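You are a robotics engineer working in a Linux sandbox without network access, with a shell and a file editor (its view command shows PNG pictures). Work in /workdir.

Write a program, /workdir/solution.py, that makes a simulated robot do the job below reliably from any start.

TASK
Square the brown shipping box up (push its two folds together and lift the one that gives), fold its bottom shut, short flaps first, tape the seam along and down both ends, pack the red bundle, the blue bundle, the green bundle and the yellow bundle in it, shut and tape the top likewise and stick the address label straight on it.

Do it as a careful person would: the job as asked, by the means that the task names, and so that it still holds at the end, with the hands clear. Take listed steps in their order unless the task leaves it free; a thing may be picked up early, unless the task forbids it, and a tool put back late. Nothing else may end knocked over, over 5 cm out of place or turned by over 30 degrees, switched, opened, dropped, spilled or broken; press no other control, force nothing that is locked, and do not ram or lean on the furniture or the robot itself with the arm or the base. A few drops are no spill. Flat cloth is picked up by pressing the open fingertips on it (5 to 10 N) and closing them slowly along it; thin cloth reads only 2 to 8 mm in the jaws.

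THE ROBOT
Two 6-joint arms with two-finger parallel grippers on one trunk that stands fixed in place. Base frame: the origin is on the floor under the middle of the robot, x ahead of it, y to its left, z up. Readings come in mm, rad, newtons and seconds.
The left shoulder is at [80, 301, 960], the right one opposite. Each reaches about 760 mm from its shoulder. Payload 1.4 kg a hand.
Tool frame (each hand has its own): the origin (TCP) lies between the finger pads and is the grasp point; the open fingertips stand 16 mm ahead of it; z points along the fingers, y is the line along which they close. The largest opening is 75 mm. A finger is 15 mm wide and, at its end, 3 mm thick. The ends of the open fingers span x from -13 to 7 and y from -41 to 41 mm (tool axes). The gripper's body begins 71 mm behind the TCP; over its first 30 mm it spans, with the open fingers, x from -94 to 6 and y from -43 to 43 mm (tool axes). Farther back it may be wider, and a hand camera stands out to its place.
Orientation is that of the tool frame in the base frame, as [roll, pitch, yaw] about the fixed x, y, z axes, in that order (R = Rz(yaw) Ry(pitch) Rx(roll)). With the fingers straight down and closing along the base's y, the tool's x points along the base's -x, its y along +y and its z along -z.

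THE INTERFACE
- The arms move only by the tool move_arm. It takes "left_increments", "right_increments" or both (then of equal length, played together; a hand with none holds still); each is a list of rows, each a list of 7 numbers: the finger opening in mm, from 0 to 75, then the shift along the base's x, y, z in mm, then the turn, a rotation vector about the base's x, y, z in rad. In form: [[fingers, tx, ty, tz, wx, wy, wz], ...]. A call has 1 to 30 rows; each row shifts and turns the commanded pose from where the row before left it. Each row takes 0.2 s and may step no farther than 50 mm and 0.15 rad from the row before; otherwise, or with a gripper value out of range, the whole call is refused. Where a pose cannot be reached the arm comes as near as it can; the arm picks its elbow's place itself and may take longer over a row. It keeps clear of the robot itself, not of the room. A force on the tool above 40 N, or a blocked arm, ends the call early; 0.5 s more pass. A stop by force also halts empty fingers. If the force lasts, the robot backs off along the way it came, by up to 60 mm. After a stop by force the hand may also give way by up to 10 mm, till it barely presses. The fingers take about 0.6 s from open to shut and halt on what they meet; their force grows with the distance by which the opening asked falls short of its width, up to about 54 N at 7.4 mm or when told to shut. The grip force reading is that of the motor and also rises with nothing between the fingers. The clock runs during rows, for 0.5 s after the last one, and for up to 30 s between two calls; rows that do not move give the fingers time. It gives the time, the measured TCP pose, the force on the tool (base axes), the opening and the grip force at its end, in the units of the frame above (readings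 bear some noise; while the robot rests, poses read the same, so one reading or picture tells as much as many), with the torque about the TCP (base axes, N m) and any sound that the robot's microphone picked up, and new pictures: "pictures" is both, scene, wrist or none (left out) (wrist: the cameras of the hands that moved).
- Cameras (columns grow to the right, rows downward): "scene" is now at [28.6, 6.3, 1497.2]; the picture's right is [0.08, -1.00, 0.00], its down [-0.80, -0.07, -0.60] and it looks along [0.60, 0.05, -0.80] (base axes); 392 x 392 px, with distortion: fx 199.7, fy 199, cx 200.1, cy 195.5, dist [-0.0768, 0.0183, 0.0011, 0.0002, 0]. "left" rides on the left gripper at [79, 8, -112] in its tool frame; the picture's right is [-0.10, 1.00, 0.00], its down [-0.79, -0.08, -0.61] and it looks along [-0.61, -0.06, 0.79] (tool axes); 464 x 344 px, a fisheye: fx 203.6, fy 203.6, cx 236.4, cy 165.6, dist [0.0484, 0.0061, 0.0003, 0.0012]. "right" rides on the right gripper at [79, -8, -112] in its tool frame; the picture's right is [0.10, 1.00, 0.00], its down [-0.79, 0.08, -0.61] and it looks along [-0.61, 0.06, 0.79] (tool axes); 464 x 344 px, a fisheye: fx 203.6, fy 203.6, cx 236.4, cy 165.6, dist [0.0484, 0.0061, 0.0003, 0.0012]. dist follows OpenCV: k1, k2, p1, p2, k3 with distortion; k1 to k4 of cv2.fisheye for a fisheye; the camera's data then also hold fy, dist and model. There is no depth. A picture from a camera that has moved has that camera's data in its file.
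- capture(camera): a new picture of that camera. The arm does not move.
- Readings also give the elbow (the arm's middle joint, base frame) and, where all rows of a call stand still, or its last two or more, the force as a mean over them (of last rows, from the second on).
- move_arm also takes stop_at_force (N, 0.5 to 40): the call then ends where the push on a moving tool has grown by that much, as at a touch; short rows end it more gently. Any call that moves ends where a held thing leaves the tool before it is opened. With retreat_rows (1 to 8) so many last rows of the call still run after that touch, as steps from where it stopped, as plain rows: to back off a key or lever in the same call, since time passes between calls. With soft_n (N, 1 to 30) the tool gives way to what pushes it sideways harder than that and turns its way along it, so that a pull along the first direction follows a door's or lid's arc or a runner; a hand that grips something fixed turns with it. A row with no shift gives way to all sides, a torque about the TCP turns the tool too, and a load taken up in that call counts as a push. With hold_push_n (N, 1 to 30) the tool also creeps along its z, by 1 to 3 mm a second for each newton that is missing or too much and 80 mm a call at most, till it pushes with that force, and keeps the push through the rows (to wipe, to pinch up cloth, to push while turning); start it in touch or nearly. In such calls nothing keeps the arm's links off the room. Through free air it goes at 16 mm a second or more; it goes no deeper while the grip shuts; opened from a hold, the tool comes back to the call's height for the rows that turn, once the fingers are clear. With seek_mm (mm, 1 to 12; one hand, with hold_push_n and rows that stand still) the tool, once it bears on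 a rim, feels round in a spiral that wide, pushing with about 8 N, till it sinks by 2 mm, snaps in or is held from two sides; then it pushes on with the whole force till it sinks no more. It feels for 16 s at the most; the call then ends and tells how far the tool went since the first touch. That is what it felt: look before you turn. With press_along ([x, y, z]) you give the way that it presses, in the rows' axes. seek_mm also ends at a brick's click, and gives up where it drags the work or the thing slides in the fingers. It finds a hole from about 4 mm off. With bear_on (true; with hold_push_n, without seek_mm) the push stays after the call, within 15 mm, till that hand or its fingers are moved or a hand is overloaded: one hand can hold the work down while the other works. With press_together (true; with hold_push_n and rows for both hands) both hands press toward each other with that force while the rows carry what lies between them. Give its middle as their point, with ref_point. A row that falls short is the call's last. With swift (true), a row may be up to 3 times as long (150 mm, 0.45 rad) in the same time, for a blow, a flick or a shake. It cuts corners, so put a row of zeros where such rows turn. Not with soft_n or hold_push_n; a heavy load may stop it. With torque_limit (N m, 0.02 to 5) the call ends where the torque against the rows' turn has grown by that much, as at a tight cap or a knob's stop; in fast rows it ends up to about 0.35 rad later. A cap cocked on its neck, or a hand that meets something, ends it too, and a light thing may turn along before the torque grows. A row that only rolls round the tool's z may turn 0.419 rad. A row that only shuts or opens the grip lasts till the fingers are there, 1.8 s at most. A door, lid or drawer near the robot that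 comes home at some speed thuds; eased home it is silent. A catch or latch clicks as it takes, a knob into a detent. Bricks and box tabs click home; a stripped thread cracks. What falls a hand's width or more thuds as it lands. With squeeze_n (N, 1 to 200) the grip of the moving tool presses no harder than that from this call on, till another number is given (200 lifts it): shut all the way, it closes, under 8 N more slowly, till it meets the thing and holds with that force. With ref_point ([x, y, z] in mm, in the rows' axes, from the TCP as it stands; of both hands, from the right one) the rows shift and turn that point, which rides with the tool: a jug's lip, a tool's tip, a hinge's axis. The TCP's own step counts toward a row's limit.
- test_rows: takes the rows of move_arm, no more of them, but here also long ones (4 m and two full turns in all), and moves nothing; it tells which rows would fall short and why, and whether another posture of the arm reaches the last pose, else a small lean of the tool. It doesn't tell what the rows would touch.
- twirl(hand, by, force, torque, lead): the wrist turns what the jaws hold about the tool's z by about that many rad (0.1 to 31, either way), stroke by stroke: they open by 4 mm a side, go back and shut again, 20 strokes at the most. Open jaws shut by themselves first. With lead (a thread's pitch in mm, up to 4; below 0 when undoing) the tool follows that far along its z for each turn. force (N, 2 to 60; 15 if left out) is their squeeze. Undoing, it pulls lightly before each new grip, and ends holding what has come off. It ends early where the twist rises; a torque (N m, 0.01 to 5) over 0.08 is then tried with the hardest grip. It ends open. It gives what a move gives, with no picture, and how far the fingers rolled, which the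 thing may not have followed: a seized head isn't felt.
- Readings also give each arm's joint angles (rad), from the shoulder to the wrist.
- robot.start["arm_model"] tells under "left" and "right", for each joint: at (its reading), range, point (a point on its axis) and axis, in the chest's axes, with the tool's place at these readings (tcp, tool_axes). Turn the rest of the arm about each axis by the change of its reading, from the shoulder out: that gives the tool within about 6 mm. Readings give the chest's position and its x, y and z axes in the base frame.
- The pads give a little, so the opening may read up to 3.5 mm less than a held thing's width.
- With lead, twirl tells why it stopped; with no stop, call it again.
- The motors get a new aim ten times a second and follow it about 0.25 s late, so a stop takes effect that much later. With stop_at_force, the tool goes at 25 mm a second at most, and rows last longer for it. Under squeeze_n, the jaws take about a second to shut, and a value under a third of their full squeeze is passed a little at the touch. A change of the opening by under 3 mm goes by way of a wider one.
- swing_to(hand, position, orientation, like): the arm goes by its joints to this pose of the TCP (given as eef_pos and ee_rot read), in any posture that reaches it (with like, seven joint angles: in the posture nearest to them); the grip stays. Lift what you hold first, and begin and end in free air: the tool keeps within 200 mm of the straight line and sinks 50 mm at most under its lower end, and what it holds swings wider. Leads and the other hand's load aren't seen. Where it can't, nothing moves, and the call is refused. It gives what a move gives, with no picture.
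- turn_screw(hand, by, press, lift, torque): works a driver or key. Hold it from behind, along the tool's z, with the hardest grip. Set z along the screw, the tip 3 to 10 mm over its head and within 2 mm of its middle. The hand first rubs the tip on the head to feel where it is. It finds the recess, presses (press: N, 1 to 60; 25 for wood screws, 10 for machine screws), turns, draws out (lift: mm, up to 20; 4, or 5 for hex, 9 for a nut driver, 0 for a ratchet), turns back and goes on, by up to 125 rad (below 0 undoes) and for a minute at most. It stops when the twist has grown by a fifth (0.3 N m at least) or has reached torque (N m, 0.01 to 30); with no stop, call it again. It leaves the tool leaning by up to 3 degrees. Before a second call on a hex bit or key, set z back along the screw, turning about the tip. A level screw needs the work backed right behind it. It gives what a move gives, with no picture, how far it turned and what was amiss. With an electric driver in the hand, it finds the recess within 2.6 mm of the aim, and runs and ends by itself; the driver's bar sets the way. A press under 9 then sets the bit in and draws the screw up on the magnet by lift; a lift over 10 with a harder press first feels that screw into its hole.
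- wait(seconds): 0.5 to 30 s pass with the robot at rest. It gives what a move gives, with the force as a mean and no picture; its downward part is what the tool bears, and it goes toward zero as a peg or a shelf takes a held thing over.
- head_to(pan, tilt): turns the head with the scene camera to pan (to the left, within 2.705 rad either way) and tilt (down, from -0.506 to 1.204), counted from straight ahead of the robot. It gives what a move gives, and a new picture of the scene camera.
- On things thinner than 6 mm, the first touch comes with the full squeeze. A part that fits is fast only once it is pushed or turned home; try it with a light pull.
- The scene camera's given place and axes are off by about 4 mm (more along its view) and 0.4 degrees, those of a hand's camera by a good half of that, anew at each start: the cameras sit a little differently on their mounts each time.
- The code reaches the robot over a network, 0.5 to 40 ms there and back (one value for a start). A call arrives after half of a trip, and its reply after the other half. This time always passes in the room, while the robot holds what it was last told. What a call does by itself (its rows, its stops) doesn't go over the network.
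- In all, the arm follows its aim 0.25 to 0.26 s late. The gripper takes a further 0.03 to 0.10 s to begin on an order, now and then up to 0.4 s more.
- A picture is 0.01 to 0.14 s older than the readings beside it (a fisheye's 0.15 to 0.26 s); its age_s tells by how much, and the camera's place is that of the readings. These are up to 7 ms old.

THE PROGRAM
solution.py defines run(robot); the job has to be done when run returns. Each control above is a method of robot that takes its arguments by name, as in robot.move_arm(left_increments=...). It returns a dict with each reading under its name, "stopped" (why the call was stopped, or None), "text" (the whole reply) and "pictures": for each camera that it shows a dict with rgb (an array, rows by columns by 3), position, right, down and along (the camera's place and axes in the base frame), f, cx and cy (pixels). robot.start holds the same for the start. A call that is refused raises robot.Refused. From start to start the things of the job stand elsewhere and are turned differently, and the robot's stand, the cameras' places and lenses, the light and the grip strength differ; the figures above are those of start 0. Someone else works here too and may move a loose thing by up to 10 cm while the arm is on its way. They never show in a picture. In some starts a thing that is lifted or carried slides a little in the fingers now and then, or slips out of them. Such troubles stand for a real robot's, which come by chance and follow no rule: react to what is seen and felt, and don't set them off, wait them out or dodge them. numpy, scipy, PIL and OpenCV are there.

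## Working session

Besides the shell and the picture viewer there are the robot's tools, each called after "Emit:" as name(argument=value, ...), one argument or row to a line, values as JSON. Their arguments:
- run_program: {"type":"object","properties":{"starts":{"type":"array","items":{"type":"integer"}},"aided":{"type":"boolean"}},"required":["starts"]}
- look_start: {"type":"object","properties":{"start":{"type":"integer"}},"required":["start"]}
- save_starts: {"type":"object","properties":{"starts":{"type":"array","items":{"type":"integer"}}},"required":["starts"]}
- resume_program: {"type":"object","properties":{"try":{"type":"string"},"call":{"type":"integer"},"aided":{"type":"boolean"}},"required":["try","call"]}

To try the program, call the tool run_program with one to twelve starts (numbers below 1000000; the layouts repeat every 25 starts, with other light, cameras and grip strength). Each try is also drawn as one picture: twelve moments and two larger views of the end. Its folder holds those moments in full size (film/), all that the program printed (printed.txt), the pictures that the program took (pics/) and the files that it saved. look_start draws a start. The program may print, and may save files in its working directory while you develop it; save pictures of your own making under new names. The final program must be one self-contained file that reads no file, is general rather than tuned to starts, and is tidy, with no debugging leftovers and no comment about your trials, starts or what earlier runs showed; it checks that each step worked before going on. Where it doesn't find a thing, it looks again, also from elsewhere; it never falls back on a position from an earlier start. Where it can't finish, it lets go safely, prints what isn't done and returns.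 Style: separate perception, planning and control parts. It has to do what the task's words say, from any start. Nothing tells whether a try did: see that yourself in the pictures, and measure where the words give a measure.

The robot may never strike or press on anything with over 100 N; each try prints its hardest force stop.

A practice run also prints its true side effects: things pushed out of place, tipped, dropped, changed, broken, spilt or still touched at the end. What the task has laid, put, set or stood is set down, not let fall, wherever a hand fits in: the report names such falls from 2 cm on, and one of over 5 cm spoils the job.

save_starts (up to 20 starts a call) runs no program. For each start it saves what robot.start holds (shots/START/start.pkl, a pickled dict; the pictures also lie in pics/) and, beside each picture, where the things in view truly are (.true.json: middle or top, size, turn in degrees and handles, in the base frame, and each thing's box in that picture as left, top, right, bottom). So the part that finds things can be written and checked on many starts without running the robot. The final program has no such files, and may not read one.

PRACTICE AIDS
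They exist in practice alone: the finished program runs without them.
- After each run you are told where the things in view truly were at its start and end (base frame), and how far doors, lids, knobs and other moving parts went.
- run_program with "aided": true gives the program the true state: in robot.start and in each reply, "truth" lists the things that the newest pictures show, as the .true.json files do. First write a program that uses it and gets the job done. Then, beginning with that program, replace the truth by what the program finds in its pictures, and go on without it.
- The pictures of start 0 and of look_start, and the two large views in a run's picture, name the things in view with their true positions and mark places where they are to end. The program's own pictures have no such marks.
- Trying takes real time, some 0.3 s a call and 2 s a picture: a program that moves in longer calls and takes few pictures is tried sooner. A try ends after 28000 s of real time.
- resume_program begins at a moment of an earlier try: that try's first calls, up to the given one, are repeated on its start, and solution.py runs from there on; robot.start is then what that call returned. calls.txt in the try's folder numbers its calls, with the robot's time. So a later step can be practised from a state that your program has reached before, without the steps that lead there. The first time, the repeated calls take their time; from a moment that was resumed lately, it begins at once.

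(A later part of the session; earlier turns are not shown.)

```bash
cd /workdir && cat src/f_control.py src/g0_handling.py
```

```text
# ============================================================================
# Control
# ============================================================================
class Arm:
    """One arm: its calibrated kinematics, its readings and what it was last told."""
    FLEX = np.radians([0, 0.055, 0.02, 0.45, 0, 0])      # unsensed bending, rad per N m
    PLAY = np.radians([0, 0, 0, 0, 0.3, 0.45])           # play that a load takes up
    LAG = vec(5, 7, 10, 10, 11, 10) / 1000               # how far friction lets a joint trail,
    LOAD_LAG = vec(1.5, 1.5, 1.5, 6, 6, 6) / 1000        # and by how much more for each N m
    DROOP = vec(0, 2, 5, 0, 0, 0) / 1000
    STIFFNESS = vec(80, 80, 80, 10, 10, 10)              # N m per rad

    def __init__(self, name, model, reply):
        self.name = name
        self.side = 1 if name == "left" else -1
        self.chain = Chain(model, np.array(reply["chest position"]))
        self.offsets, self.shift, self.mount = np.zeros(6), np.zeros(3), np.eye(4)
        self.carry(None)
        self.push_point = TIP
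        self.trim = np.zeros(6)
        self.read(reply)
        self.grip = min(self.width, OPEN)
        self.rebase()

    def read(self, reply):
        n = self.name
        self.q = np.array(reply[n + "_joint angles"])[Chain.USED]
        self.reported = pose(reply[n + "_eef_pos"], Rotation.from_euler("xyz", reply[n + "_ee_rot"]).as_matrix())
        self.force = np.array(reply.get(n + "_mean force", reply[n + "_ft_force"]))
        self.width = reply[n + "_grip_width"]

    def carry(self, thing, grasp=None, load=None):
        """Note what the hand holds: its name, the tool's pose in its frame, and its middle and weight."""
        self.thing, self.grasp = thing, grasp
        self.held = [part.at(inv(grasp)) for part in PARTS[thing]] if thing else []
        self.load = load and (apply(inv(grasp), load[0]), load[1])

    @property
    def idle(self):
        return not (self.thing or self.push.any())

    @property
    def burdened(self):
        return bool(self.load) and self.load[1] > 2

    def rebase(self):
        """Take the arm's aim to be where it now stands."""
        self.aimed, self.trend = self.q.copy(), np.zeros(6)
        self.push = self.pushing = EASE     # force to exert, in base axes, and how far it has been built up
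        self.told = self.chain.forward(self.q)[0]

    def torques(self, q, own=True):
        T, points, axes = self.chain.forward(q)
        weights = [((T @ (*self.load[0], 1))[..., :3], self.load[1], 6)] if self.load else []
        if own:
            weights += [((T @ (-40, 0, -110, 1))[..., :3], 8.8, 6), (points[..., 4, :], 3.9, 4),
                        (points[..., 3, :], 5.9, 3), (points[..., 2, :], 12.8, 2)]
        torque = np.zeros(np.shape(q))
        for place, newtons, joints in weights:
            lever = (place[..., None, :] - points) / 1000
            torque += newtons * (lever[..., 0] * axes[..., 1] - lever[..., 1] * axes[..., 0]) * (np.arange(6) < joints)
        return torque

    def sag(self, q):
        torque = self.torques(q)
        return self.FLEX * torque + self.PLAY * np.tanh(torque / 0.1)

    def yielding(self, q, arrived):
        """How far beyond q the motors have to aim in order to get there, or to stay once friction helps."""
        T, points, axes = self.chain.forward(q)
        pushing = np.cross(axes, apply(T, self.push_point) - points) @ self.pushing / 1000
        bearing_up = pushing - self.torques(q, own=False)
        trend = -0.6 * np.tanh(bearing_up / 0.2) if arrived else self.trend
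        friction = (self.LAG + self.LOAD_LAG * np.abs(pushing - self.torques(q))) * trend
        return self.trim - self.DROOP + friction + bearing_up / self.STIFFNESS

    def pose_at(self, q):
        return pose(self.shift) @ self.chain.forward(q + self.offsets + self.sag(q))[0]

    @property
    def pose(self):
        return self.pose_at(self.q)

    @property
    def goal(self):
        return self.pose_at(self.aimed)

    def solve(self, T, rough=False):
        """Joint readings that put the true tool at T; out of range if there are none."""
        q = self.chain.inverse(pose(-self.shift) @ T) - self.offsets
        return q if rough else q - self.sag(q)

    def nearest(self, T):
        return self.chain.within(self.solve(T), 0.08)

    def outline(self, track, width=None, held=None):
        """Middles and radii of balls that outline the arm, the hand and what it holds, for each posture."""
        T, points, axes = self.chain.forward(track + self.offsets + self.sag(track))
        local = np.vstack([hand_outline(round(self.width if width is None else width)),
                           *(p.filling() for p in (self.held if held is None else held))])
        middles = np.concatenate([limb_outline(points, axes, self.chain.sense), apply(T, local)], -2)
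        return middles + self.shift, np.r_[LIMB_RADII, np.zeros(len(local))]

    def row(self, q, push=None, arrived=False):
        """The next row of a move, so that the joints come to rest at q."""
        if push is not None:
            self.push = push
        self.trend = np.clip(self.trend + (q - self.aimed) / 0.006, -1, 1)
        self.trim = self.trim * math.exp(-np.abs(q - self.aimed).max() / 0.5)
        self.aimed = q
        change = self.push - self.pushing
        self.pushing = self.pushing + change * min(1, 3.0 / max(np.linalg.norm(change), 0.1))
        ahead = self.chain.within(q + self.yielding(q, arrived), 0.015)
        T, before = self.chain.forward(ahead)[0], self.told
        far, turn = gap(before, T)
        self.told = T = blend(before, T, min(1, 49 / max(far, 1), 0.147 / max(turn, 0.01)))
        return [float(v) for v in (min(self.grip, OPEN), *(T[:3, 3] - before[:3, 3]), *rotvec(T[:3, :3] @ before[:3, :3].T))]


class Rig:
    """Both arms and the cameras, in true (calibrated) coordinates."""

    def __init__(self, robot, scene):
        self.robot, self.scene = robot, scene
        self.arms = {h: Arm(h, robot.start["arm_model"][h], robot.start) for h in HANDS}
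        self.left, self.right = self.arms["left"], self.arms["right"]
        self.head_mount = np.eye(4)
        self.reply, self.heard, self.adrift, self.rested = robot.start, "", set(), True

    def note(self, reply):
        self.heard += str(reply.get("heard") or "")
        if "left_eef_pos" in reply:
            self.reply = reply
            for arm in self.arms.values():
                arm.read(reply)
        return reply

    def adopt(self, calibration):
        self.head_mount = calibration.error(calibration.result("scene"))
        for name, arm in self.arms.items():
            arm.offsets, arm.shift, mount = np.split(calibration.result(name), (6, 9))
            arm.mount = calibration.error(mount)

    def turn_head(self, pan):
        self.note(self.robot.head_to(pan=pan, tilt=0.99))
        self.wait(0.5)

    def view(self, camera, show_held=False):
        if camera != "scene" and not self.rested:       # its pictures come late, and would show the arm still swinging
            self.wait(0.5)
        view = View(self.note(self.robot.capture(camera=camera))["pictures"][camera], camera)
        if camera == "scene":
            view.pose = view.nominal @ self.head_mount
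        else:
            arm = self.arms[camera]
            view.q, view.nominal = arm.q + arm.sag(arm.q), inv(arm.reported) @ view.pose
            view.pose = arm.pose @ view.nominal @ arm.mount
        for arm in self.arms.values():
            view.hide(*arm.outline(arm.q, held=() if show_held else None))
        return view

    def play(self, tracks, rest=0):
        """Run tracks ({arm: [(joints, push), ...]}) together."""
        count = max(len(t) for t in tracks.values()) + rest
        for first in range(0, count, 28):
            part = {a: [t[min(i, len(t) - 1)] for i in range(first, min(first + 28, count))] for a, t in tracks.items()}
            stopped, aims = self.send(part)
            if stopped and "blocked;" in stopped and any(a.burdened for a in self.arms.values()):
                stopped, _ = self.send({arm: [end] * 6 for arm, end in aims.items()})   # its sag may pass for a block
            if stopped:
                raise Trouble(f"the robot stopped a move ({stopped})")

    def send(self, tracks):
        """One call. Tells why it was stopped, if it was, and where the arms were to end."""
        rows = {arm: [arm.row(*stop) for stop in track] for arm, track in tracks.items()}
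        if any(arm.burdened for arm in tracks):
            for arm in tracks:
                rows[arm] += [arm.row(arm.aimed), arm.row(arm.aimed, arrived=arm.burdened)]
        aims = {arm: (arm.aimed, arm.push) for arm in self.arms.values()}
        try:
            reply = self.note(self.robot.move_arm(**{a.name + "_increments": r for a, r in rows.items()}))
        except self.robot.Refused as refusal:
            reply = {"stopped": f"refused: {refusal}"}
        self.rested = False
        stopped = reply["stopped"] or ("out of reach" if "hand out of reach" in reply["text"] else None)
        if stopped:
            self.adrift = set(self.arms.values())
            for arm in self.adrift:
                if f"({arm.name} hand): the held thing left" in stopped:
                    arm.carry(None)
                arm.rebase()
        return stopped, aims

    def anchor(self):
        """Rows count from the robot's commanded pose, which a stop leaves uncertain: set it outright."""
        for arm in sorted(self.adrift, key=lambda a: a.side):
            with suppress(self.robot.Refused):
                turn = Rotation.from_matrix(arm.told[:3, :3]).as_euler("xyz")
                reply = self.robot.swing_to(hand=arm.name, position=arm.told[:3, 3].tolist(), orientation=turn.tolist(),
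                                            like=list(self.reply[arm.name + "_joint angles"]))
                if not self.note(reply)["stopped"]:
                    self.adrift.remove(arm)

    def move(self, paths, step=30.0, rest=0):
        """Straight lines through {arm: stop or stops}, by step mm a row. A stop is a pose or (pose, push)."""
        stops = {a: [(a.goal, a.push)] for a in paths}
        for arm, path in paths.items():
            for stop in path if isinstance(path, list) else [path]:
                stops[arm].append(stop if isinstance(stop, tuple) else (stop, stops[arm][-1][1]))
        tracks = {a: [] for a in paths}
        for k in range(1, max(len(p) for p in stops.values())):
            legs = {a: (*p[min(k - 1, len(p) - 1)], *p[min(k, len(p) - 1)]) for a, p in stops.items()}
            far, turn, harder = np.max([(*gap(A, B), np.linalg.norm(b - a)) for A, a, B, b in legs.values()], axis=0)
            count = max(1, math.ceil(max(far / step, turn / min(0.12, step / 200), harder / 3)))
            for arm, (A, push_a, B, push_b) in legs.items():
                for s in np.arange(1, count + 1) / count:
                    q = arm.solve(blend(A, B, s))
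                    if arm.chain.slack(q) < -0.1:
                        raise Trouble(f"the {arm.name} arm can't reach {B[:3, 3].round()}")
                    tracks[arm].append((arm.chain.within(q), (1 - s) * push_a + s * push_b))
        self.play(tracks, rest)

    def withdraw(self, arm, *shifts):
        """Stop pushing, and go through places shifted from here, or as near to them as the joints allow."""
        way = [arm.pose_at(arm.nearest(shifted(arm.goal, shift))) for shift in shifts]
        self.move({arm: [(arm.goal, EASE), *way]}, 20)

    def travel(self, goals, without=()):
        """Go to tool poses ({arm: pose}) by a way that touches nothing."""
        self.anchor()
        ends = {arm: arm.solve(T) for arm, T in goals.items() if not near(arm.goal, T, 1, 0.01)}
        for arm, q in ends.items():
            if arm.chain.slack(q) < -0.05:
                raise NoRoom(f"the {arm.name} arm can't reach {goals[arm][:3, 3].round()}")
        for stage in routes((self.left, self.right), ends, self.scene.blocks(*without)):
            self.play({arm: list(zip(track[1:])) for arm, track in stage.items()}, rest=1)

    def jaws(self, widths, rows=3):
        for arm, width in widths.items():
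            arm.grip = float(width)
        self.play({a: [(a.aimed,)] * rows for a in widths})

    def press(self, pushes, rest=1):
        """Change the pushes ({arm: force}) on the spot."""
        self.move({arm: (arm.goal, push) for arm, push in pushes.items()}, rest=rest)

    def wait(self, seconds):
        self.note(self.robot.wait(seconds=seconds))
        self.rested = True

    def settle(self, *arms, within=2.0, rounds=2):
        """In free air: take out what the arms still lie off their goals."""
        for _ in range(rounds):
            off = [a for a in arms if max(np.multiply(gap(a.pose, a.goal), (1, 120))) > within]
            if not off:
                return
            for arm in off:
                arm.trim = arm.trim + 0.8 * (arm.aimed - arm.q)
            self.play({a: [(a.aimed,)] for a in off})


# ============================================================================
# Control: looking, grasping and recovering
# ============================================================================
class Handler:
    """What all steps of the job share."""
    GRIPPED = {"gun": (22, (110, 10, 0), 4.0), **{c: (44, (0, 0, 0), 0.8) for c in BUNDLES}}   # width, middle, weight

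    def __init__(self, robot):
        self.scene = Scene()
        self.rig, self.eyes = Rig(robot, self.scene), Eyes(self.scene)
        self.arms = self.left, self.right = self.rig.left, self.rig.right
        self.plan = Planner(self.left, self.right, self.scene)

    def attempt(self, step, *args, tries=4):
        """Do a step; if it goes wrong, let go and begin it anew from what is seen."""
        for remaining in reversed(range(tries)):
            try:
                return step(*args)
            except Trouble as trouble:
                if not remaining or isinstance(trouble, Spoilt):
                    raise
                print(f"Trying again: {trouble}.")
                self.let_go()

    def let_go(self):
        """Stop pushing, back off, and set down whatever is still held."""
        rig = self.rig
        for arm in self.arms:
            if arm.load and arm.width < self.GRIPPED[arm.thing][0] / 2:
                arm.carry(None)
            arm.grip = arm.grip if arm.thing else max(arm.grip, min(arm.width + 14, OPEN))
        with suppress(Trouble):
            rig.press({arm: EASE for arm in self.arms}, rest=3)
        with suppress(Trouble):
            rig.move({arm: self.plan.way_out(arm) for arm in self.arms}, step=15)
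        for arm in 3 * self.arms:
            if arm.load:
                with suppress(Trouble):
                    self.set_aside(arm)
        with suppress(Trouble):
            self.park(*(arm for arm in self.arms if not arm.thing))

    def park(self, *arms):
        self.rig.travel({arm: self.plan.parked(arm) for arm in arms})

    def views(self, *arms, show_held=False):
        return [self.rig.view(camera, show_held) for camera in ("scene", *(arm.name for arm in arms))]

    def locate(self, name, *arms):
        """Find a thing with the scene camera and these arms' cameras. If need be, look from elsewhere, and tell so."""
        rig = self.rig
        if name == "box":       # the hands' cameras are too close to it to be of much use
            sighting = self.eyes.find(name, self.views())
            if sighting and sighting.shown > 0.4:
                return True
        if self.eyes.find(name, self.views(*arms)):
            return True
        self.park(*(arm for arm in self.arms if arm.idle))
        (arm, lookouts), found = self.plan.lookouts(name), self.eyes.find(name, self.views())
        for lookout in lookouts if arm.idle else ():
            with suppress(NoRoom):
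                if not found:
                    rig.travel({arm: lookout})
                    found = self.eyes.find(name, self.views(arm))
                    self.park(arm)
        for pan in (0.45 * arm.side, -0.45 * arm.side):
            if not found:
                rig.turn_head(pan)
                found = self.eyes.find(name, self.views())
                rig.turn_head(0.0)
        if not found:
            raise Trouble(f"the {NAMES[name]} isn't to be seen")
        return False

    def approach(self, name, planning, *args):
        """Bring the hands close to a thing, and look again from there: it may have been moved meanwhile."""
        self.locate(name)
        stayed = False
        for _ in range(4):
            plan, before = planning(*args), self.scene.frame(name)
            self.hover(plan, before)
            if stayed:      # it lies where it did, but didn't show from here
                self.eyes.find(name, self.views(*plan.arms))
            hovering = stayed or self.locate(name, *plan.arms)
            now = self.scene.frame(name)
            stayed = near(before, now, 18, 0.12)
            if hovering and stayed:
                plan = planning(*args)
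                if not all(near(t.arm.goal, t.at(now, 1), 45, 0.3) for t in plan.touches):
                    self.hover(plan, now)
                self.reach(plan, now, 1)
                self.rig.settle(*plan.arms)
                return plan
        raise Trouble(f"the {NAMES[name]} doesn't stay where it was seen")

    def hover(self, plan, frame):
        goals = {arm: self.plan.parked(arm) for arm in self.arms if arm.idle}
        for touch in plan.touches:
            if touch.arm.load:
                raise Trouble(f"the {NAMES[touch.arm.thing]} hasn't been set down")
            goals[touch.arm], touch.arm.grip = touch.at(frame, 1), touch.width
        self.rig.travel(goals)

    def reach(self, plan, frame, off=0.0, step=15, rest=0):
        for touch in plan.touches:
            touch.arm.grip = touch.width
        self.rig.move({t.arm: t.at(frame, off) for t in plan.touches}, step, rest)

    def follow(self, plan, step=15):
        self.rig.move({t.arm: [t.at(frame) for frame in plan.way] for t in plan.touches}, step, rest=2)

    def pick(self, name, planning, *args):
        plan = self.approach(name, planning, *args)
        (touch,), (arm,), frame = plan.touches, plan.arms, self.scene.frame(name)
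        self.reach(plan, frame, rest=1)
        for _ in range(2):
            self.rig.settle(arm, within=3, rounds=1)
            if arm.pose[2, 3] > arm.goal[2, 3] + 12:
                raise Trouble(f"the fingers came down on top of the {NAMES[name]}")
        self.rig.jaws({arm: SHUT}, rows=5)
        width, middle, weight = self.GRIPPED[name]
        if not width * 0.7 < arm.width < width + 6:
            raise Trouble(f"the jaws shut to {arm.width:.0f} mm on the {NAMES[name]}")
        del self.scene.places[name]
        arm.carry(name, touch.local, (middle, weight))
        self.rig.move({arm: [shifted(touch.at(frame), EZ * 20), touch.at(frame, 1)]}, 15)
        if name == "gun" and ((arm.pose - arm.goal) @ inv(arm.grasp) @ (*ROLLER, 1))[2] > 6:
            self.rig.move({arm: (touch.at(frame), -4 * EZ)}, 12, rest=1)        # the hand rode high: it bore too little
            self.release(arm, touch.width)
            self.scene.put(name, frame)
            raise Trouble("the tape gun slid in the jaws")
        return plan

    def check_grasp(self, arm):
        grasp = self.eyes.grasp(arm, self.views(arm, show_held=True))
        far, turn = gap(grasp, arm.grasp)
        arm.carry(arm.thing, grasp, self.GRIPPED[arm.thing][1:])
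        if far > 30 or turn > 0.25:
            raise Trouble(f"the {NAMES[arm.thing]} has slid in the jaws")

    def put(self, arm, place):
        name = arm.thing
        touch = Touch(arm, arm.grasp, arm.width + 16)
        self.rig.travel({arm: touch.at(place, 1)})
        self.rig.settle(arm)
        self.rig.move({arm: [shifted(touch.at(place), EZ * 20), shifted(touch.at(place), -EZ)]}, 12, rest=1)
        self.release(arm, touch.width)
        self.scene.put(name, place)
        self.rig.move({arm: touch.at(place, 1)}, 20)

    def release(self, arm, width):
        arm.carry(None)
        self.rig.press({arm: EASE})
        self.rig.jaws({arm: width})

    def set_aside(self, arm):
        grasp = [(0, Touch(arm, arm.grasp, arm.width + 16))]
        places = self.plan.free_places(arm.thing, self.plan.work_zone())
        places += [(place, cost + 40) for place, cost in self.plan.free_places(arm.thing, [])]
        self.put(arm, self.plan.move(arm.thing, places, grasp).way[0])

    def shift(self, name, zone, for_use=False):
        """Take a bundle or the gun out of the zone, or at least nearer."""
        try:
            plan = self.pick(name, lambda: self.plan.move(name, self.plan.free_places(name, zone, for_use)))
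        except NoRoom:
            if name == "gun" or self.plan.grasps(name):
                raise
            self.drag(name, self.approach(name, self.plan.rake, name, zone), 5)
        else:
            self.put(plan.arms[0], plan.way[0])

    def clear(self, zone, names):
        """Make room: move these things out of the zone, as far as that can be done."""
        shifts = dict.fromkeys(names, 0)
        while True:
            self.park(*self.arms)
            view = self.views()
            blocking = [n for n in names if self.eyes.find(n, view) and self.plan.in_the_way(n, zone) and shifts[n] < 3]
            for name in sorted(blocking, key=shifts.get):
                with suppress(NoRoom):
                    self.shift(name, zone)
                    shifts[name] += 1
                    break
            else:
                return

    def drag(self, name, plan, newtons):
        """Press on a thing and slide it over the table."""
        frame = self.scene.frame(name)
        self.reach(plan, frame, step=12)
        for arm in plan.arms:
            arm.push_point = NAIL
        self.rig.press({arm: -EZ * newtons for arm in plan.arms}, rest=2)
        ahead = {t.arm: (t.at(plan.way[-1]) - t.at(frame))[:3, 3] for t in plan.touches}
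        self.rig.press({arm: newtons * (0.3 * way / max(np.linalg.norm(way), 20) - EZ) for arm, way in ahead.items()}, rest=0)
        self.follow(plan, 12)
        self.rig.press({arm: -EZ * newtons for arm in plan.arms})
        self.rig.press({arm: EASE for arm in plan.arms})
        self.scene.put(name, plan.way[-1])
        self.rig.move({t.arm: [shifted(t.arm.goal, EZ * 15), t.at(plan.way[-1], 1)] for t in plan.touches}, 15)
```

```bash
cd /workdir && sed -n 1,270p src/g1_job.py
```

```text
# ============================================================================
# Control: the steps of the job
# ============================================================================
class Job(Handler):
    def __init__(self, robot):
        super().__init__(robot)
        self.loose, self.gun_home, self.label_spot = ["gun", *BUNDLES], None, None
        self.lane = self.steering = 0.0     # how far left of the seam the roller should run, and how much more it is told

    def steps(self):
        def shutting(end):
            return [(f"folding the {end} shut", self.fold_flaps), (f"taping the {end}", self.tape)]

        return [("looking the table over", self.survey),
                ("making room", self.make_room),
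                ("squaring the box up", self.square),
                ("standing the box bottom up", self.stand_up),
                *shutting("bottom"),
                ("turning the box over", self.turn_over),
                *((f"packing the {NAMES[name]}", self.pack, name) for name in BUNDLES),
                *shutting("top"),
                ("sticking the label on", self.label),
                ("putting the tape gun back", self.put_gun_back)]

    def survey(self):
        """Find everything, and calibrate the arms on the flat box and the instruction card."""
        rig, scene = self.rig, self.scene
        self.park(*self.arms)
        rig.turn_head(0.0)
        views = self.views()
        self.eyes.survey(views[0])
        for name in NAMES:
            if not self.eyes.find(name, views):
                self.locate(name)
        for goals in self.plan.vantage_points():
            with suppress(NoRoom):
                rig.travel(goals)
                views += [rig.view(hand) for hand in HANDS]
        self.park(*self.arms)
        calibration = Calibration(rig.arms, views, scene.box.foot, scene.places["leaflet"])
        if np.median(calibration.agreement) < 0.6 or calibration.agreement[0] < 0.5:
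            raise Trouble("the cameras' views of the box don't agree")
        rig.adopt(calibration)
        foot, scene.places["leaflet"] = calibration.things(calibration.values)
        scene.put("box", foot)
        views = self.views()
        scene.places["table"] = find_table(views[0])
        for name in NAMES:
            self.eyes.find(name, views)
        self.eyes.lit_card, self.gun_home = self.eyes.brightness(views[0], scene.box), scene.frame("gun")

    def make_room(self):
        """Clear the things from around the flat box, and slide it to where both hands reach it well."""
        self.locate("box")
        foot = self.plan.squaring_place()
        self.clear(self.plan.work_zone() + self.plan.squaring_zone(foot), self.loose)
        for _ in range(3):
            if near(self.scene.box.foot, foot, 16, 0.07):
                return
            self.drag("box", self.approach("box", self.plan.slide, foot), 7)
            self.locate("box", *self.arms)
        raise Trouble("the flat box doesn't slide")

    def square(self):
        """Push the folds together, lift the right one, and bend the walls past square so that they stay there."""
        if self.scene.box.shear > Carton.FLAT and self.is_square():
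            return
        plan = self.approach("box", self.plan.squaring)
        box, flat = self.scene.box, self.scene.box.raised(Carton.FLAT)
        self.left.push_point, self.right.push_point = TIP, FOLD_FINGER - 8 * EZ
        self.reach(plan, box.foot, 0.15, rest=1)
        self.rig.settle(*self.arms)
        self.reach(plan, box.foot, step=8)
        if box.shear < 27:
            self.open_folds(flat)
        self.overbend(flat)
        if not self.is_square():
            raise Trouble("the box doesn't stay square")

    def is_square(self):
        return self.eyes.shear(self.views(), [self.scene.box.raised(angle) for angle in (85, 50, 15)]) > 72

    def open_folds(self, flat):
        for newtons in (28, 29):
            stages = [(2, 0), (2, newtons)], [(14, newtons)], [(22, 18), (32, 9), (45, 4)]      # shear, push
            for stage, step in zip(stages, (5, 6, 8)):
                self.rig.move({self.left: [bracing(flat, n) for _, n in stage],
                               self.right: [lifting(flat, *stop) for stop in stage]}, step, rest=3)
            if self.eyes.shear(self.views(), [flat.raised(angle) for angle in (10, 40)]) > 27:
                return
            self.rig.move({self.right: [lifting(flat, angle, 4) for angle in (30, 15, 2)]}, 12)
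        self.scene.box = flat
        raise Trouble("the box doesn't open")

    def overbend(self, flat):
        rig, left, right = self.rig, self.left, self.right
        rising = [lifting(flat, angle, 2) for angle in range(54, 100, 9) if angle > self.scene.box.shear]
        rig.move({left: bracing(flat, 2), right: [*rising, lifting(flat, 100, 1, 3)]}, 12)
        rig.withdraw(left, *np.array([(-10, 45, 50), (-60, 190, 150)]) @ flat.foot[:3, :3].T)
        rig.move({right: [lifting(flat, angle, 1, 2) for angle in range(105, 136, 5)]}, 12)
        rig.wait(4)
        easing_off = zip(range(130, 79, -10), (8, 12, 12, 15, 26, 45))
        rig.move({right: [lifting(flat, angle, up=up) for angle, up in easing_off]}, 10)
        rig.withdraw(right, (-50, -120, 20))

    def stand_up(self):
        if not self.scene.box.upright:
            self.clear(self.plan.work_zone() + self.plan.turning_zone(self.scene.box.foot), self.loose)
            self.quarter_turn([(self.plan.folding_place @ pose(R=rz(90)), -8), *self.plan.feet(9)])

    def true_up(self):
        """With both ends open the box skews easily, and would then collapse. A squeeze by open hands sets it square."""
        scene, place, across = self.scene, self.plan.folding_place, pose(R=rz(90))
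        self.locate("box")
        for remaining in reversed(range(4)):
            skew = self.eyes.shear(self.views(), [scene.box.settled().changed(shear=a) for a in (90, 76, 104)]) - 90
            if not remaining or abs(skew) < 5 and near(scene.box.foot, place, 25, 0.08):
                break
            scene.box = scene.box.changed(foot=scene.box.foot @ across, stance=rz(-90))
            with suppress(NoRoom):
                self.tip(0, [(place @ across, 0)])
        scene.box = scene.box.changed(shear=90.0)

    def turn_over(self):
        """Two quarter turns bring the taped bottom down."""
        feet = self.plan.feet(0)
        self.clear(self.plan.work_zone() + self.plan.turning_zone(feet[0][0]), self.loose)
        while self.scene.box.lower != Carton.SHUT:
            if abs(self.scene.box.yaw) > 10:
                self.tip(0, feet)
            self.quarter_turn(feet)

    def quarter_turn(self, feet):
        with suppress(NoRoom):
            return self.tip(90, feet)
        self.tip(0, self.plan.turning_feet(feet))
        self.tip(90, feet)

    def tip(self, angle, feet):
        """Squeeze the box between the hands, turn it and set it down."""
        plan = self.approach("box", self.plan.turn, angle, feet)
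        before = self.scene.box
        self.reach(plan, before.foot, step=7)
        for arm in self.arms:
            arm.push_point = NAIL
        for way in ([before.foot], plan.way):
            self.rig.move({t.arm: [(t.at(frame), -7.5 * t.arm.side * frame[:3, 1]) for frame in way]
                           for t in plan.touches}, 13, rest=2)
        self.rig.press({arm: EASE for arm in self.arms}, rest=2)
        self.scene.box = plan.result
        self.reach(plan, plan.way[-1], 1)
        if angle and not self.eyes.turned(self.views()[0], plan.result, before.changed(foot=feet[0][0])):
            raise Trouble("the box didn't turn with the hands")

    def bring_box(self, feet, leeway=(32, 0.15)):
        """See to it that the upright box stands near the first of the feet, or at least on one of them."""
        self.locate("box")
        if not near(self.scene.box.foot, feet[0][0], *leeway):
            if self.scene.box.upper == Carton.SHUT:
                self.tip(0, feet)
            else:
                self.swing(feet[0][0])

    def swing(self, foot, *bends):
        """Pinch a flap, bend it to one of these angles, if any, and turn the box by it."""
        rig, left, right = self.rig, self.left, self.right
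        plan = self.approach("box", self.plan.swing, foot, bends)
        box = self.scene.box
        self.reach(plan, box.foot, rest=1)
        rig.jaws({left: SHUT}, rows=4)
        if not 1 < left.width < 8:
            raise Trouble(f"the jaws shut to {left.width:.0f} mm on the flap")
        self.scene.box = plan.result.changed(foot=blend(box.foot, foot, 0.5))
        if bends:
            rig.move({left: plan.way[1:5]}, 12, rest=6)
        if right.push.any():
            rig.withdraw(right, *np.array([(20, 0, 40), (150, 0, 50)]) @ box.foot[:3, :3].T)
        rig.move({left: plan.way[5:-1]}, 20, rest=2)
        self.scene.box = plan.result
        rig.jaws({left: plan.touches[0].width})
        rig.move({left: plan.way[-1]}, 20)

    def stroke(self, plan, arm, angles, newtons):
        """The stops that take a hand with its flap through angles, pushing so hard at each."""
        box, (k, posing) = self.scene.box, plan.result[arm]
        arm.push_point = RIGHT_NAIL if arm.grip else NAIL
        return [(box.foot @ posing(a), -n * (box.foot @ box.flap(k, a))[:3, 0]) for a, n in np.broadcast(angles, newtons)]

    def fold(self, plan, strokes, step=12, rest=2):
        self.rig.move({arm: self.stroke(plan, arm, *strokes[arm]) for arm in plan.arms if arm in strokes}, step, rest=rest)

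    def on_flap(self, arm, k):
        """At what angle the fingertips stand about a flap's hinge, and how far from it."""
        out, _, up = apply(inv(self.scene.box.foot @ self.scene.box.flap(k, 0)) @ arm.pose, arm.push_point)
        return deg(math.atan2(-out, up)), math.hypot(out, up)

    def note_flap(self, k, angle):
        self.scene.box = self.scene.box.bent(k, angle)

    def fold_flaps(self):
        """A long flap jams on short ones that spring up, so it is tucked over them while a hand keeps them down."""
        along = self.plan.taping_feet
        if self.scene.packed and self.scene.box.upper == Carton.OPEN:
            with suppress(NoRoom):      # the box has stood on this flap; leaning in, it would block the short ones
                self.swing(self.scene.box.foot, -14)
        if self.scene.box.upper[2] < 34:
            self.fold_short_flaps()
            self.swing(along[0][0], 72, 69, 66, 62)
        self.bring_box(along, (45, 0.2))
        self.fold_long_flaps()

    def fold_short_flaps(self):
        """Crease the short flaps as far as the contents allow. The right hand stays on its flap."""
        left, right = self.arms
        if self.scene.box.upper == self.scene.box.lower == Carton.OPEN:
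            self.true_up()
        self.bring_box([(self.plan.folding_place, 0)], (32, 0.1))
        limit, firmly = (103, 7) if self.scene.packed else (152, 3.5)
        jobs = {right: (0, -8, limit)} if self.scene.box.upper[2] else {left: (1, -8, 152), right: (0, -8, limit)}
        plan = self.approach("box", self.plan.flaps, jobs)
        for k in (0, 1):
            self.note_flap(k, 88)
        angles = np.arange(2, 153, 10)
        newtons = np.interp(angles, (0, 55), (0, 3.5))
        self.fold(plan, {left: (angles, newtons),
                         right: (np.minimum(angles, limit), np.where(angles > limit, firmly, newtons))})
        self.rig.wait(4)
        short = [arm for arm, (k, *_) in jobs.items() if self.on_flap(arm, k)[0] < (88, 132)[k]]
        angles = np.arange(140, 50, -12)
        self.fold(plan, {left: (angles, 0), right: (np.clip(angles, 100, limit), firmly / 2)}, 15, 0)
        if short:
            raise Trouble(f"the {short[0].name} short flap doesn't fold far enough")

    def fold_long_flaps(self):
        """Crease the long flaps in turn. The left hand stays astride its edge, so that the right can't shove the box."""
        rig, left, right, rests = self.rig, self.left, self.right, self.scene.box.upper
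        plan = self.approach("box", self.plan.flaps, {left: (2, rests[2] - 8, 90), right: (3, rests[3] - 8, 90)})
        self.fold(plan, {left: ([rests[2]], 0), right: ([rests[3]], 0)}, rest=0)
        self.fold(plan, {left: (np.linspace(rests[2], 90, 8), np.linspace(1, 8, 8))})
        self.check_long_flap(left, 2)
        stops = self.stroke(plan, right, np.linspace(rests[3], 90, 12), [3, *np.linspace(5, 8, 11)])
        astride = self.stroke(plan, left, [90], 0)[0][0]
        rig.move({left: (astride, -11 * EZ)})
        rig.move({right: stops, left: [(astride, push * (-0.8, -0.8, 0) - 11 * EZ) for _, push in stops]}, 12, rest=2)
        self.check_long_flap(right, 3)
        rig.wait(3)
        self.fold(plan, dict.fromkeys(self.arms, (range(90, 20, -10), (4, 2, 1, 0, 0, 0, 0))), 15, 0)

    def check_long_flap(self, arm, k):
        self.locate("box")
        angle, radius = self.on_flap(arm, k)
        if abs(angle - 90) > 19 or not 35 < radius < 92:
            self.note_flap(k, 0.8 * self.scene.box.upper[k])
            for arm in self.arms:
                self.rig.withdraw(arm, self.scene.box.foot[:3, :3] @ (0, 70 * arm.side, 60))
            raise Trouble("a long flap jams")
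        self.note_flap(k, Carton.AJAR[k])

    def take_gun(self):
        """Take the gun the way round that taping needs; turn it on the table first if that is out of reach."""
        for zone in (self.plan.work_zone(), []):
            with suppress(NoRoom):
                return self.pick("gun", self.plan.take_gun)
            with suppress(NoRoom):
                self.shift("gun", zone, for_use=True)
        return self.pick("gun", self.plan.take_gun)

    def hold_down(self, plan, newtons):
        self.left.push_point = NAIL
        touch, foot = plan.touches[0], self.scene.box.foot
```

```bash
cd /workdir && sed -n 271,521p src/g1_job.py
```

```text
        ajar = self.scene.box.upper != Carton.SHUT
        self.rig.move({self.left: [touch.at(foot, 0.65), (touch.at(foot, 0.35), -EZ * 6 * ajar),
                                   (touch.at(foot), -EZ * 10 * ajar), (touch.at(foot), -EZ * newtons)]}, 8, rest=2)
        self.scene.box = self.scene.box.changed(upper=Carton.SHUT)

    def roll(self, *stops, step=7):
        """Take the roller through stops (along the seam, height, tilt, push along, push down); tell what was heard."""
        box, arm = self.scene.box, self.right
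        self.rig.heard, arm.push_point = "", apply(inv(arm.grasp), ROLLER)
        lane = box.foot @ pose(EY * (self.lane + self.steering))
        self.rig.move({arm: [(lane @ rolling(box, *stop) @ arm.grasp, -ahead * lane[:3, 0] - down * EZ)
                             for *stop, ahead, down in stops]}, step, rest=2)
        return self.rig.heard

    def lay(self, along_seam, tilt):
        """Roll on along the lid. If the tape isn't heard coming off the roll, press harder and a little to either side."""
        arm, lane = self.right, self.lane
        for self.lane, push in ((lane, 9), (lane + 7, 10), (lane - 7, 11), (lane, 11)):
            heard = self.roll((along_seam, 12, tilt, 0, push))
            if "snap" in heard:
                raise Trouble("the tape parted too early")
            astray = apply(inv(self.scene.box.foot) @ arm.pose @ inv(arm.grasp), ROLLER)[1] - self.lane
            self.steering -= np.clip(0.7 * astray, -5, 5)
            if "rip" in heard:
                return

    def tape(self):
        """Lay one strip up the far end, along the seam and down the near end."""
        if self.seam_is_taped():
            return
        self.bring_box(self.plan.taping_feet, (32, 0.15) if self.plan.can_tape() else (5, 0.03))
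        if not self.right.thing:
            self.take_gun()
        self.start_strip()
        self.finish_strip()
        self.park(self.left)
        self.set_aside(self.right)
        if not self.seam_is_taped():
            raise Trouble("the tape doesn't cover the whole seam")

    def seam_is_taped(self):
        """Whether it is, all along. Even a bit of tape at its far end keeps the flaps shut."""
        self.scene.box = self.scene.box.changed(upper=Carton.AJAR)
        self.park(*self.arms)
        self.scene.box = self.scene.box.changed(upper=Carton.SHUT)
        self.locate("box")
        taped = self.eyes.tape(self.views()[0], self.scene.box)
        if not taped[1:4].all():
            self.scene.box = self.scene.box.changed(upper=Carton.AJAR)
        return taped.mean() > 0.9 and taped[-1]

    def start_strip(self):
        """While the left hand holds the flaps down, roll up the far end and a short way along the seam."""
        rig, right = self.rig, self.right
        rig.travel({right: self.scene.box.foot @ shifted(rolling(self.scene.box, -168, 20, 78), (0, -60, 0)) @ right.grasp})
        self.hold_down(self.approach("box", self.plan.hold), 17)
        self.locate("box", self.left)
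        self.check_grasp(right)
        self.lane = self.steering = 0
        self.roll((-165, 10, 87, 0, 0), (-160, -46, 87, 0, 0), step=20)
        rig.settle(right)
        for self.lane, height, push in ((1, -46, 6.5), (1, -38, 7.5), (-11, -40, 7.5), (13, -40, 7.5)):
            if "rip" in self.roll((-148, height, 87, 0, 0), (-136, height, 87, 0, 0), (-136, height, 87, push, 0)):
                break
        else:
            raise Trouble("the tape doesn't take hold on the box's end")
        self.roll((-136, -17, 87, 6.5, 0), (-136, -16, 87, 0, 0))
        self.steering = 7
        self.roll((-140, -4, 85, 0, 0), (-140, 30, 70, 0, 0), (-110, 32, 58, 0, 0), (-110, 20, 55, 0, 0),
                  (-110, 12, 55, 0, 1), (-110, 12, 55, 0, 9), step=12)
        self.lay(-64, 55)
        self.roll((-68, 12, 55, 0, 3))

    def finish_strip(self):
        """The left hand makes way and holds the box beside the seam; roll on, down the near end, and part the tape."""
        rig, left, foot = self.rig, self.left, self.scene.box.foot
        beside = self.plan.hold(beside=True)
        rig.move({left: [(shifted(left.goal, foot[:3, :3] @ way), -EZ * newtons)
                         for way, newtons in (((-8, 0, 0), 3), ((-45, 15, 8), 0), ((-55, 120, 35), 0))]}, 20)
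        left.grip = beside.touches[0].width
        rig.travel({left: beside.touches[0].at(foot, 1)})
        self.hold_down(beside, 10)
        for along_seam, tilt in ((0, 50), (55, 46), (110, 42)):
            self.lay(along_seam, tilt)
        self.steering *= 0.4
        self.roll((116, 14, 40, 0, 2), (135, 14, 40, 0, 0), (155, 10, 40, 0, 0), (150, -14, 40, 0, 0))
        rig.press({left: -17 * EZ})
        self.roll((136, -14, 40, 0, 0), (136, -14, 40, -7, 0))
        for self.lane, push in ((self.lane, 7), (self.lane + 8, 8.5), (self.lane - 8, 8.5)):
            if "rip" in self.roll((136, -56, 40, -push, 0)):
                break
        else:
            raise Trouble("the tape doesn't stick to the box's near end")
        self.roll((136, -56, 40, 0, 0))
        rig.move({self.right: self.plan.parting()}, 15)
        rig.withdraw(left, (0, 40, 60))

    def gun_is_back(self, *arms):
        self.locate("gun", *arms)
        return near(self.scene.frame("gun"), self.gun_home, 40, 0.25)

    def put_gun_back(self):
        self.park(*self.arms)
        if self.gun_is_back():
            return
        self.locate("box")
        if not self.plan.gun_returns(self.gun_home):
            self.tip(0, self.plan.feet(0, aside=70))
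        plan = self.pick("gun", lambda: self.plan.move("gun", self.plan.gun_returns(self.gun_home)))
        self.put(self.right, plan.way[0])
        if not self.gun_is_back(self.right):
            raise Trouble("the tape gun isn't back in its place")
        self.park(*self.arms)

    def lay_ready(self, name):
        """Shift a bundle to where it can be taken for packing. If it is hemmed in, first shift what lies nearest."""
        zone = [Block(self.plan.packing_place, (290, 240, 400))]
        with suppress(NoRoom):
            return self.shift(name, zone, for_use=True)
        for neighbour in self.plan.neighbours(name):
            with suppress(NoRoom):
                if neighbour == "box":
                    self.swing(self.plan.feet(0, aside=-25)[0][0])
                else:
                    self.shift(neighbour, zone + [Drum(self.scene.frame(name), (260, 260, 200))])
                return self.shift(name, zone, for_use=True)
        raise Trouble(f"the {NAMES[name]} is out of the hand's reach")

    def pack(self, name):
        self.park(*self.arms)
        if self.scene.knows(name) or not self.slipped_in(name):
            self.take_bundle(name)
            self.lower_bundle(name)
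        self.loose.remove(name)

    def slipped_in(self, name):
        """Whether a bundle that was lost on the way lies in the box."""
        self.locate("box")
        with suppress(NoRoom):
            self.rig.travel({self.left: self.plan.peering()})
            self.eyes.packed(name, self.rig.view("left"))
        self.park(self.left)
        return name in self.scene.packed

    def take_bundle(self, name):
        for _ in range(6):
            self.bring_box([(self.plan.packing_place, 0)])
            with suppress(NoRoom):
                return self.pick(name, self.plan.take_for_packing, name)
            self.lay_ready(name)
        raise Trouble(f"the {NAMES[name]} can't be taken so that it fits into the box")

    def lower_bundle(self, name):
        rig, arm = self.rig, self.left
        rig.travel({arm: self.scene.box.foot @ choose(self.plan.lowering(arm.grasp), "lower the bundle")[0]})
        self.locate("box", arm)
        way = [self.scene.box.foot @ T for T in choose(self.plan.lowering(arm.grasp), "lower the bundle")]
        rig.move({arm: way[0]})
        rig.settle(arm)
        rig.move({arm: way[1:-1]}, 20, rest=1)
        rig.settle(arm, rounds=1)
        rig.move({arm: shifted(way[-1], -EZ)}, 10, rest=2)
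        place = arm.pose @ inv(arm.grasp)
        self.release(arm, arm.width + 10)
        rig.move({arm: way[-2::-1]}, 20, rest=1)
        if not self.eyes.packed(name, rig.view(arm.name), pose(place[:3, 3], rz(bearing(place[:3, 0])))):
            raise Trouble(f"the {NAMES[name]} doesn't show in the box")

    def label(self):
        """Peel the label off its feeder and stick it on one half of the lid, along the seam."""
        if not self.label_spot:
            if not self.right.thing:
                self.peel()
            self.stick()
        self.press_label(*self.label_spot)
        self.locate("box")
        wanted = self.scene.box.foot @ self.scene.box.lid @ pose(EY * self.label_spot[0])
        seen = self.eyes.label(self.views(), wanted)
        if seen is None or gap(seen, wanted)[0] > 40:
            self.label_spot = None
            raise Trouble("the label doesn't show on the lid")
        if gap(seen, wanted)[1] > rad(10):
            raise Spoilt("the label isn't straight")

    def peel(self):
        rig, arm = self.rig, self.right
        self.park(*self.arms)
        self.locate("box")
        for _ in range(3):
            if not self.plan.label_plans(self.scene.box, self.plan.peelings("gun")):
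                self.tip(0, self.plan.label_feet())
                self.locate("box")
        for remedy in (self.put_gun_back, partial(self.shift, "gun", [Drum(self.scene.frame("feeder"), (420, 420, 200))])):
            if not self.plan.label_plans(self.scene.box, self.plan.peelings()):
                with suppress(NoRoom):
                    remedy()
        plan = self.approach("feeder", self.plan.take_label)
        self.reach(plan, self.scene.frame("feeder"), step=8, rest=1)
        rig.settle(arm)
        rig.jaws({arm: SHUT}, rows=5)
        rig.move({arm: [shifted(arm.goal, EZ * up) for up in (8, 50, 110)]}, 7)
        arm.carry("label", plan.result)
        if not self.eyes.label_taken(self.views(arm)):
            arm.carry(None)
            raise Trouble("the label is still on its feeder")

    def stick(self):
        """Lay the label's far end on the lid, and hold it there while the jaws slide off."""
        rig, left, right, box, grasp = self.rig, self.left, self.right, self.scene.box, self.right.grasp
        side, slope, turn = best_few(self.plan.sticking(box, grasp), 1, -np.inf)[0][1]
        rig.travel({right: laying(box, side, slope, 110) @ grasp,
                    left: self.plan.smoothing(30, side + 120, turn).at(box.foot, 2)})
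        self.locate("box", left)
        box = self.scene.box
        rig.move({right: laying(box, side, slope, 100) @ grasp})
        rig.settle(right)
        rig.move({right: [laying(box, side, slope, h) @ grasp for h in (70, 55, 40, 28, 15)]}, 5, rest=2)
        self.smooth(30, side, turn)
        right.carry(None)
        self.label_spot = side, turn
        rig.jaws({right: 8}, rows=4)
        for stop, step in zip(slipping_off(right.goal), (4, 10)):
            rig.move({right: stop}, step, rest=1)
        rig.withdraw(left, EZ * 40)

    def press_label(self, side, turn):
        self.park(*self.arms)
        self.rig.travel({self.left: self.plan.smoothing(0, side, turn).at(self.scene.box.foot, 1)})
        for x in (0, -32):
            self.smooth(x, side, turn)
        self.rig.withdraw(self.left, EZ * 50)
        self.park(self.left)

    def smooth(self, *spot):
        arm, touch, foot = self.left, self.plan.smoothing(*spot), self.scene.box.foot
        arm.grip, arm.push_point = touch.width, NAIL
        self.rig.move({arm: [(arm.goal, EASE), shifted(arm.goal, EZ * 25 * arm.push.any()), touch.at(foot, 1)]}, 15)
        self.rig.move({arm: [touch.at(foot), (touch.at(foot), -9 * EZ)]}, 6, rest=4)


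def run(robot):
    job = Job(robot)
    steps = job.steps()
    for k, (_, step, *args) in enumerate(steps):
        try:
            job.attempt(step, *args)
        except (Trouble, robot.Refused) as trouble:
            job.let_go()
            print(f"Giving up: {trouble}. Not done: {'; '.join(s[0] for s in steps[k:])}.")
            return
    print("The box is packed, taped and labelled.")
```

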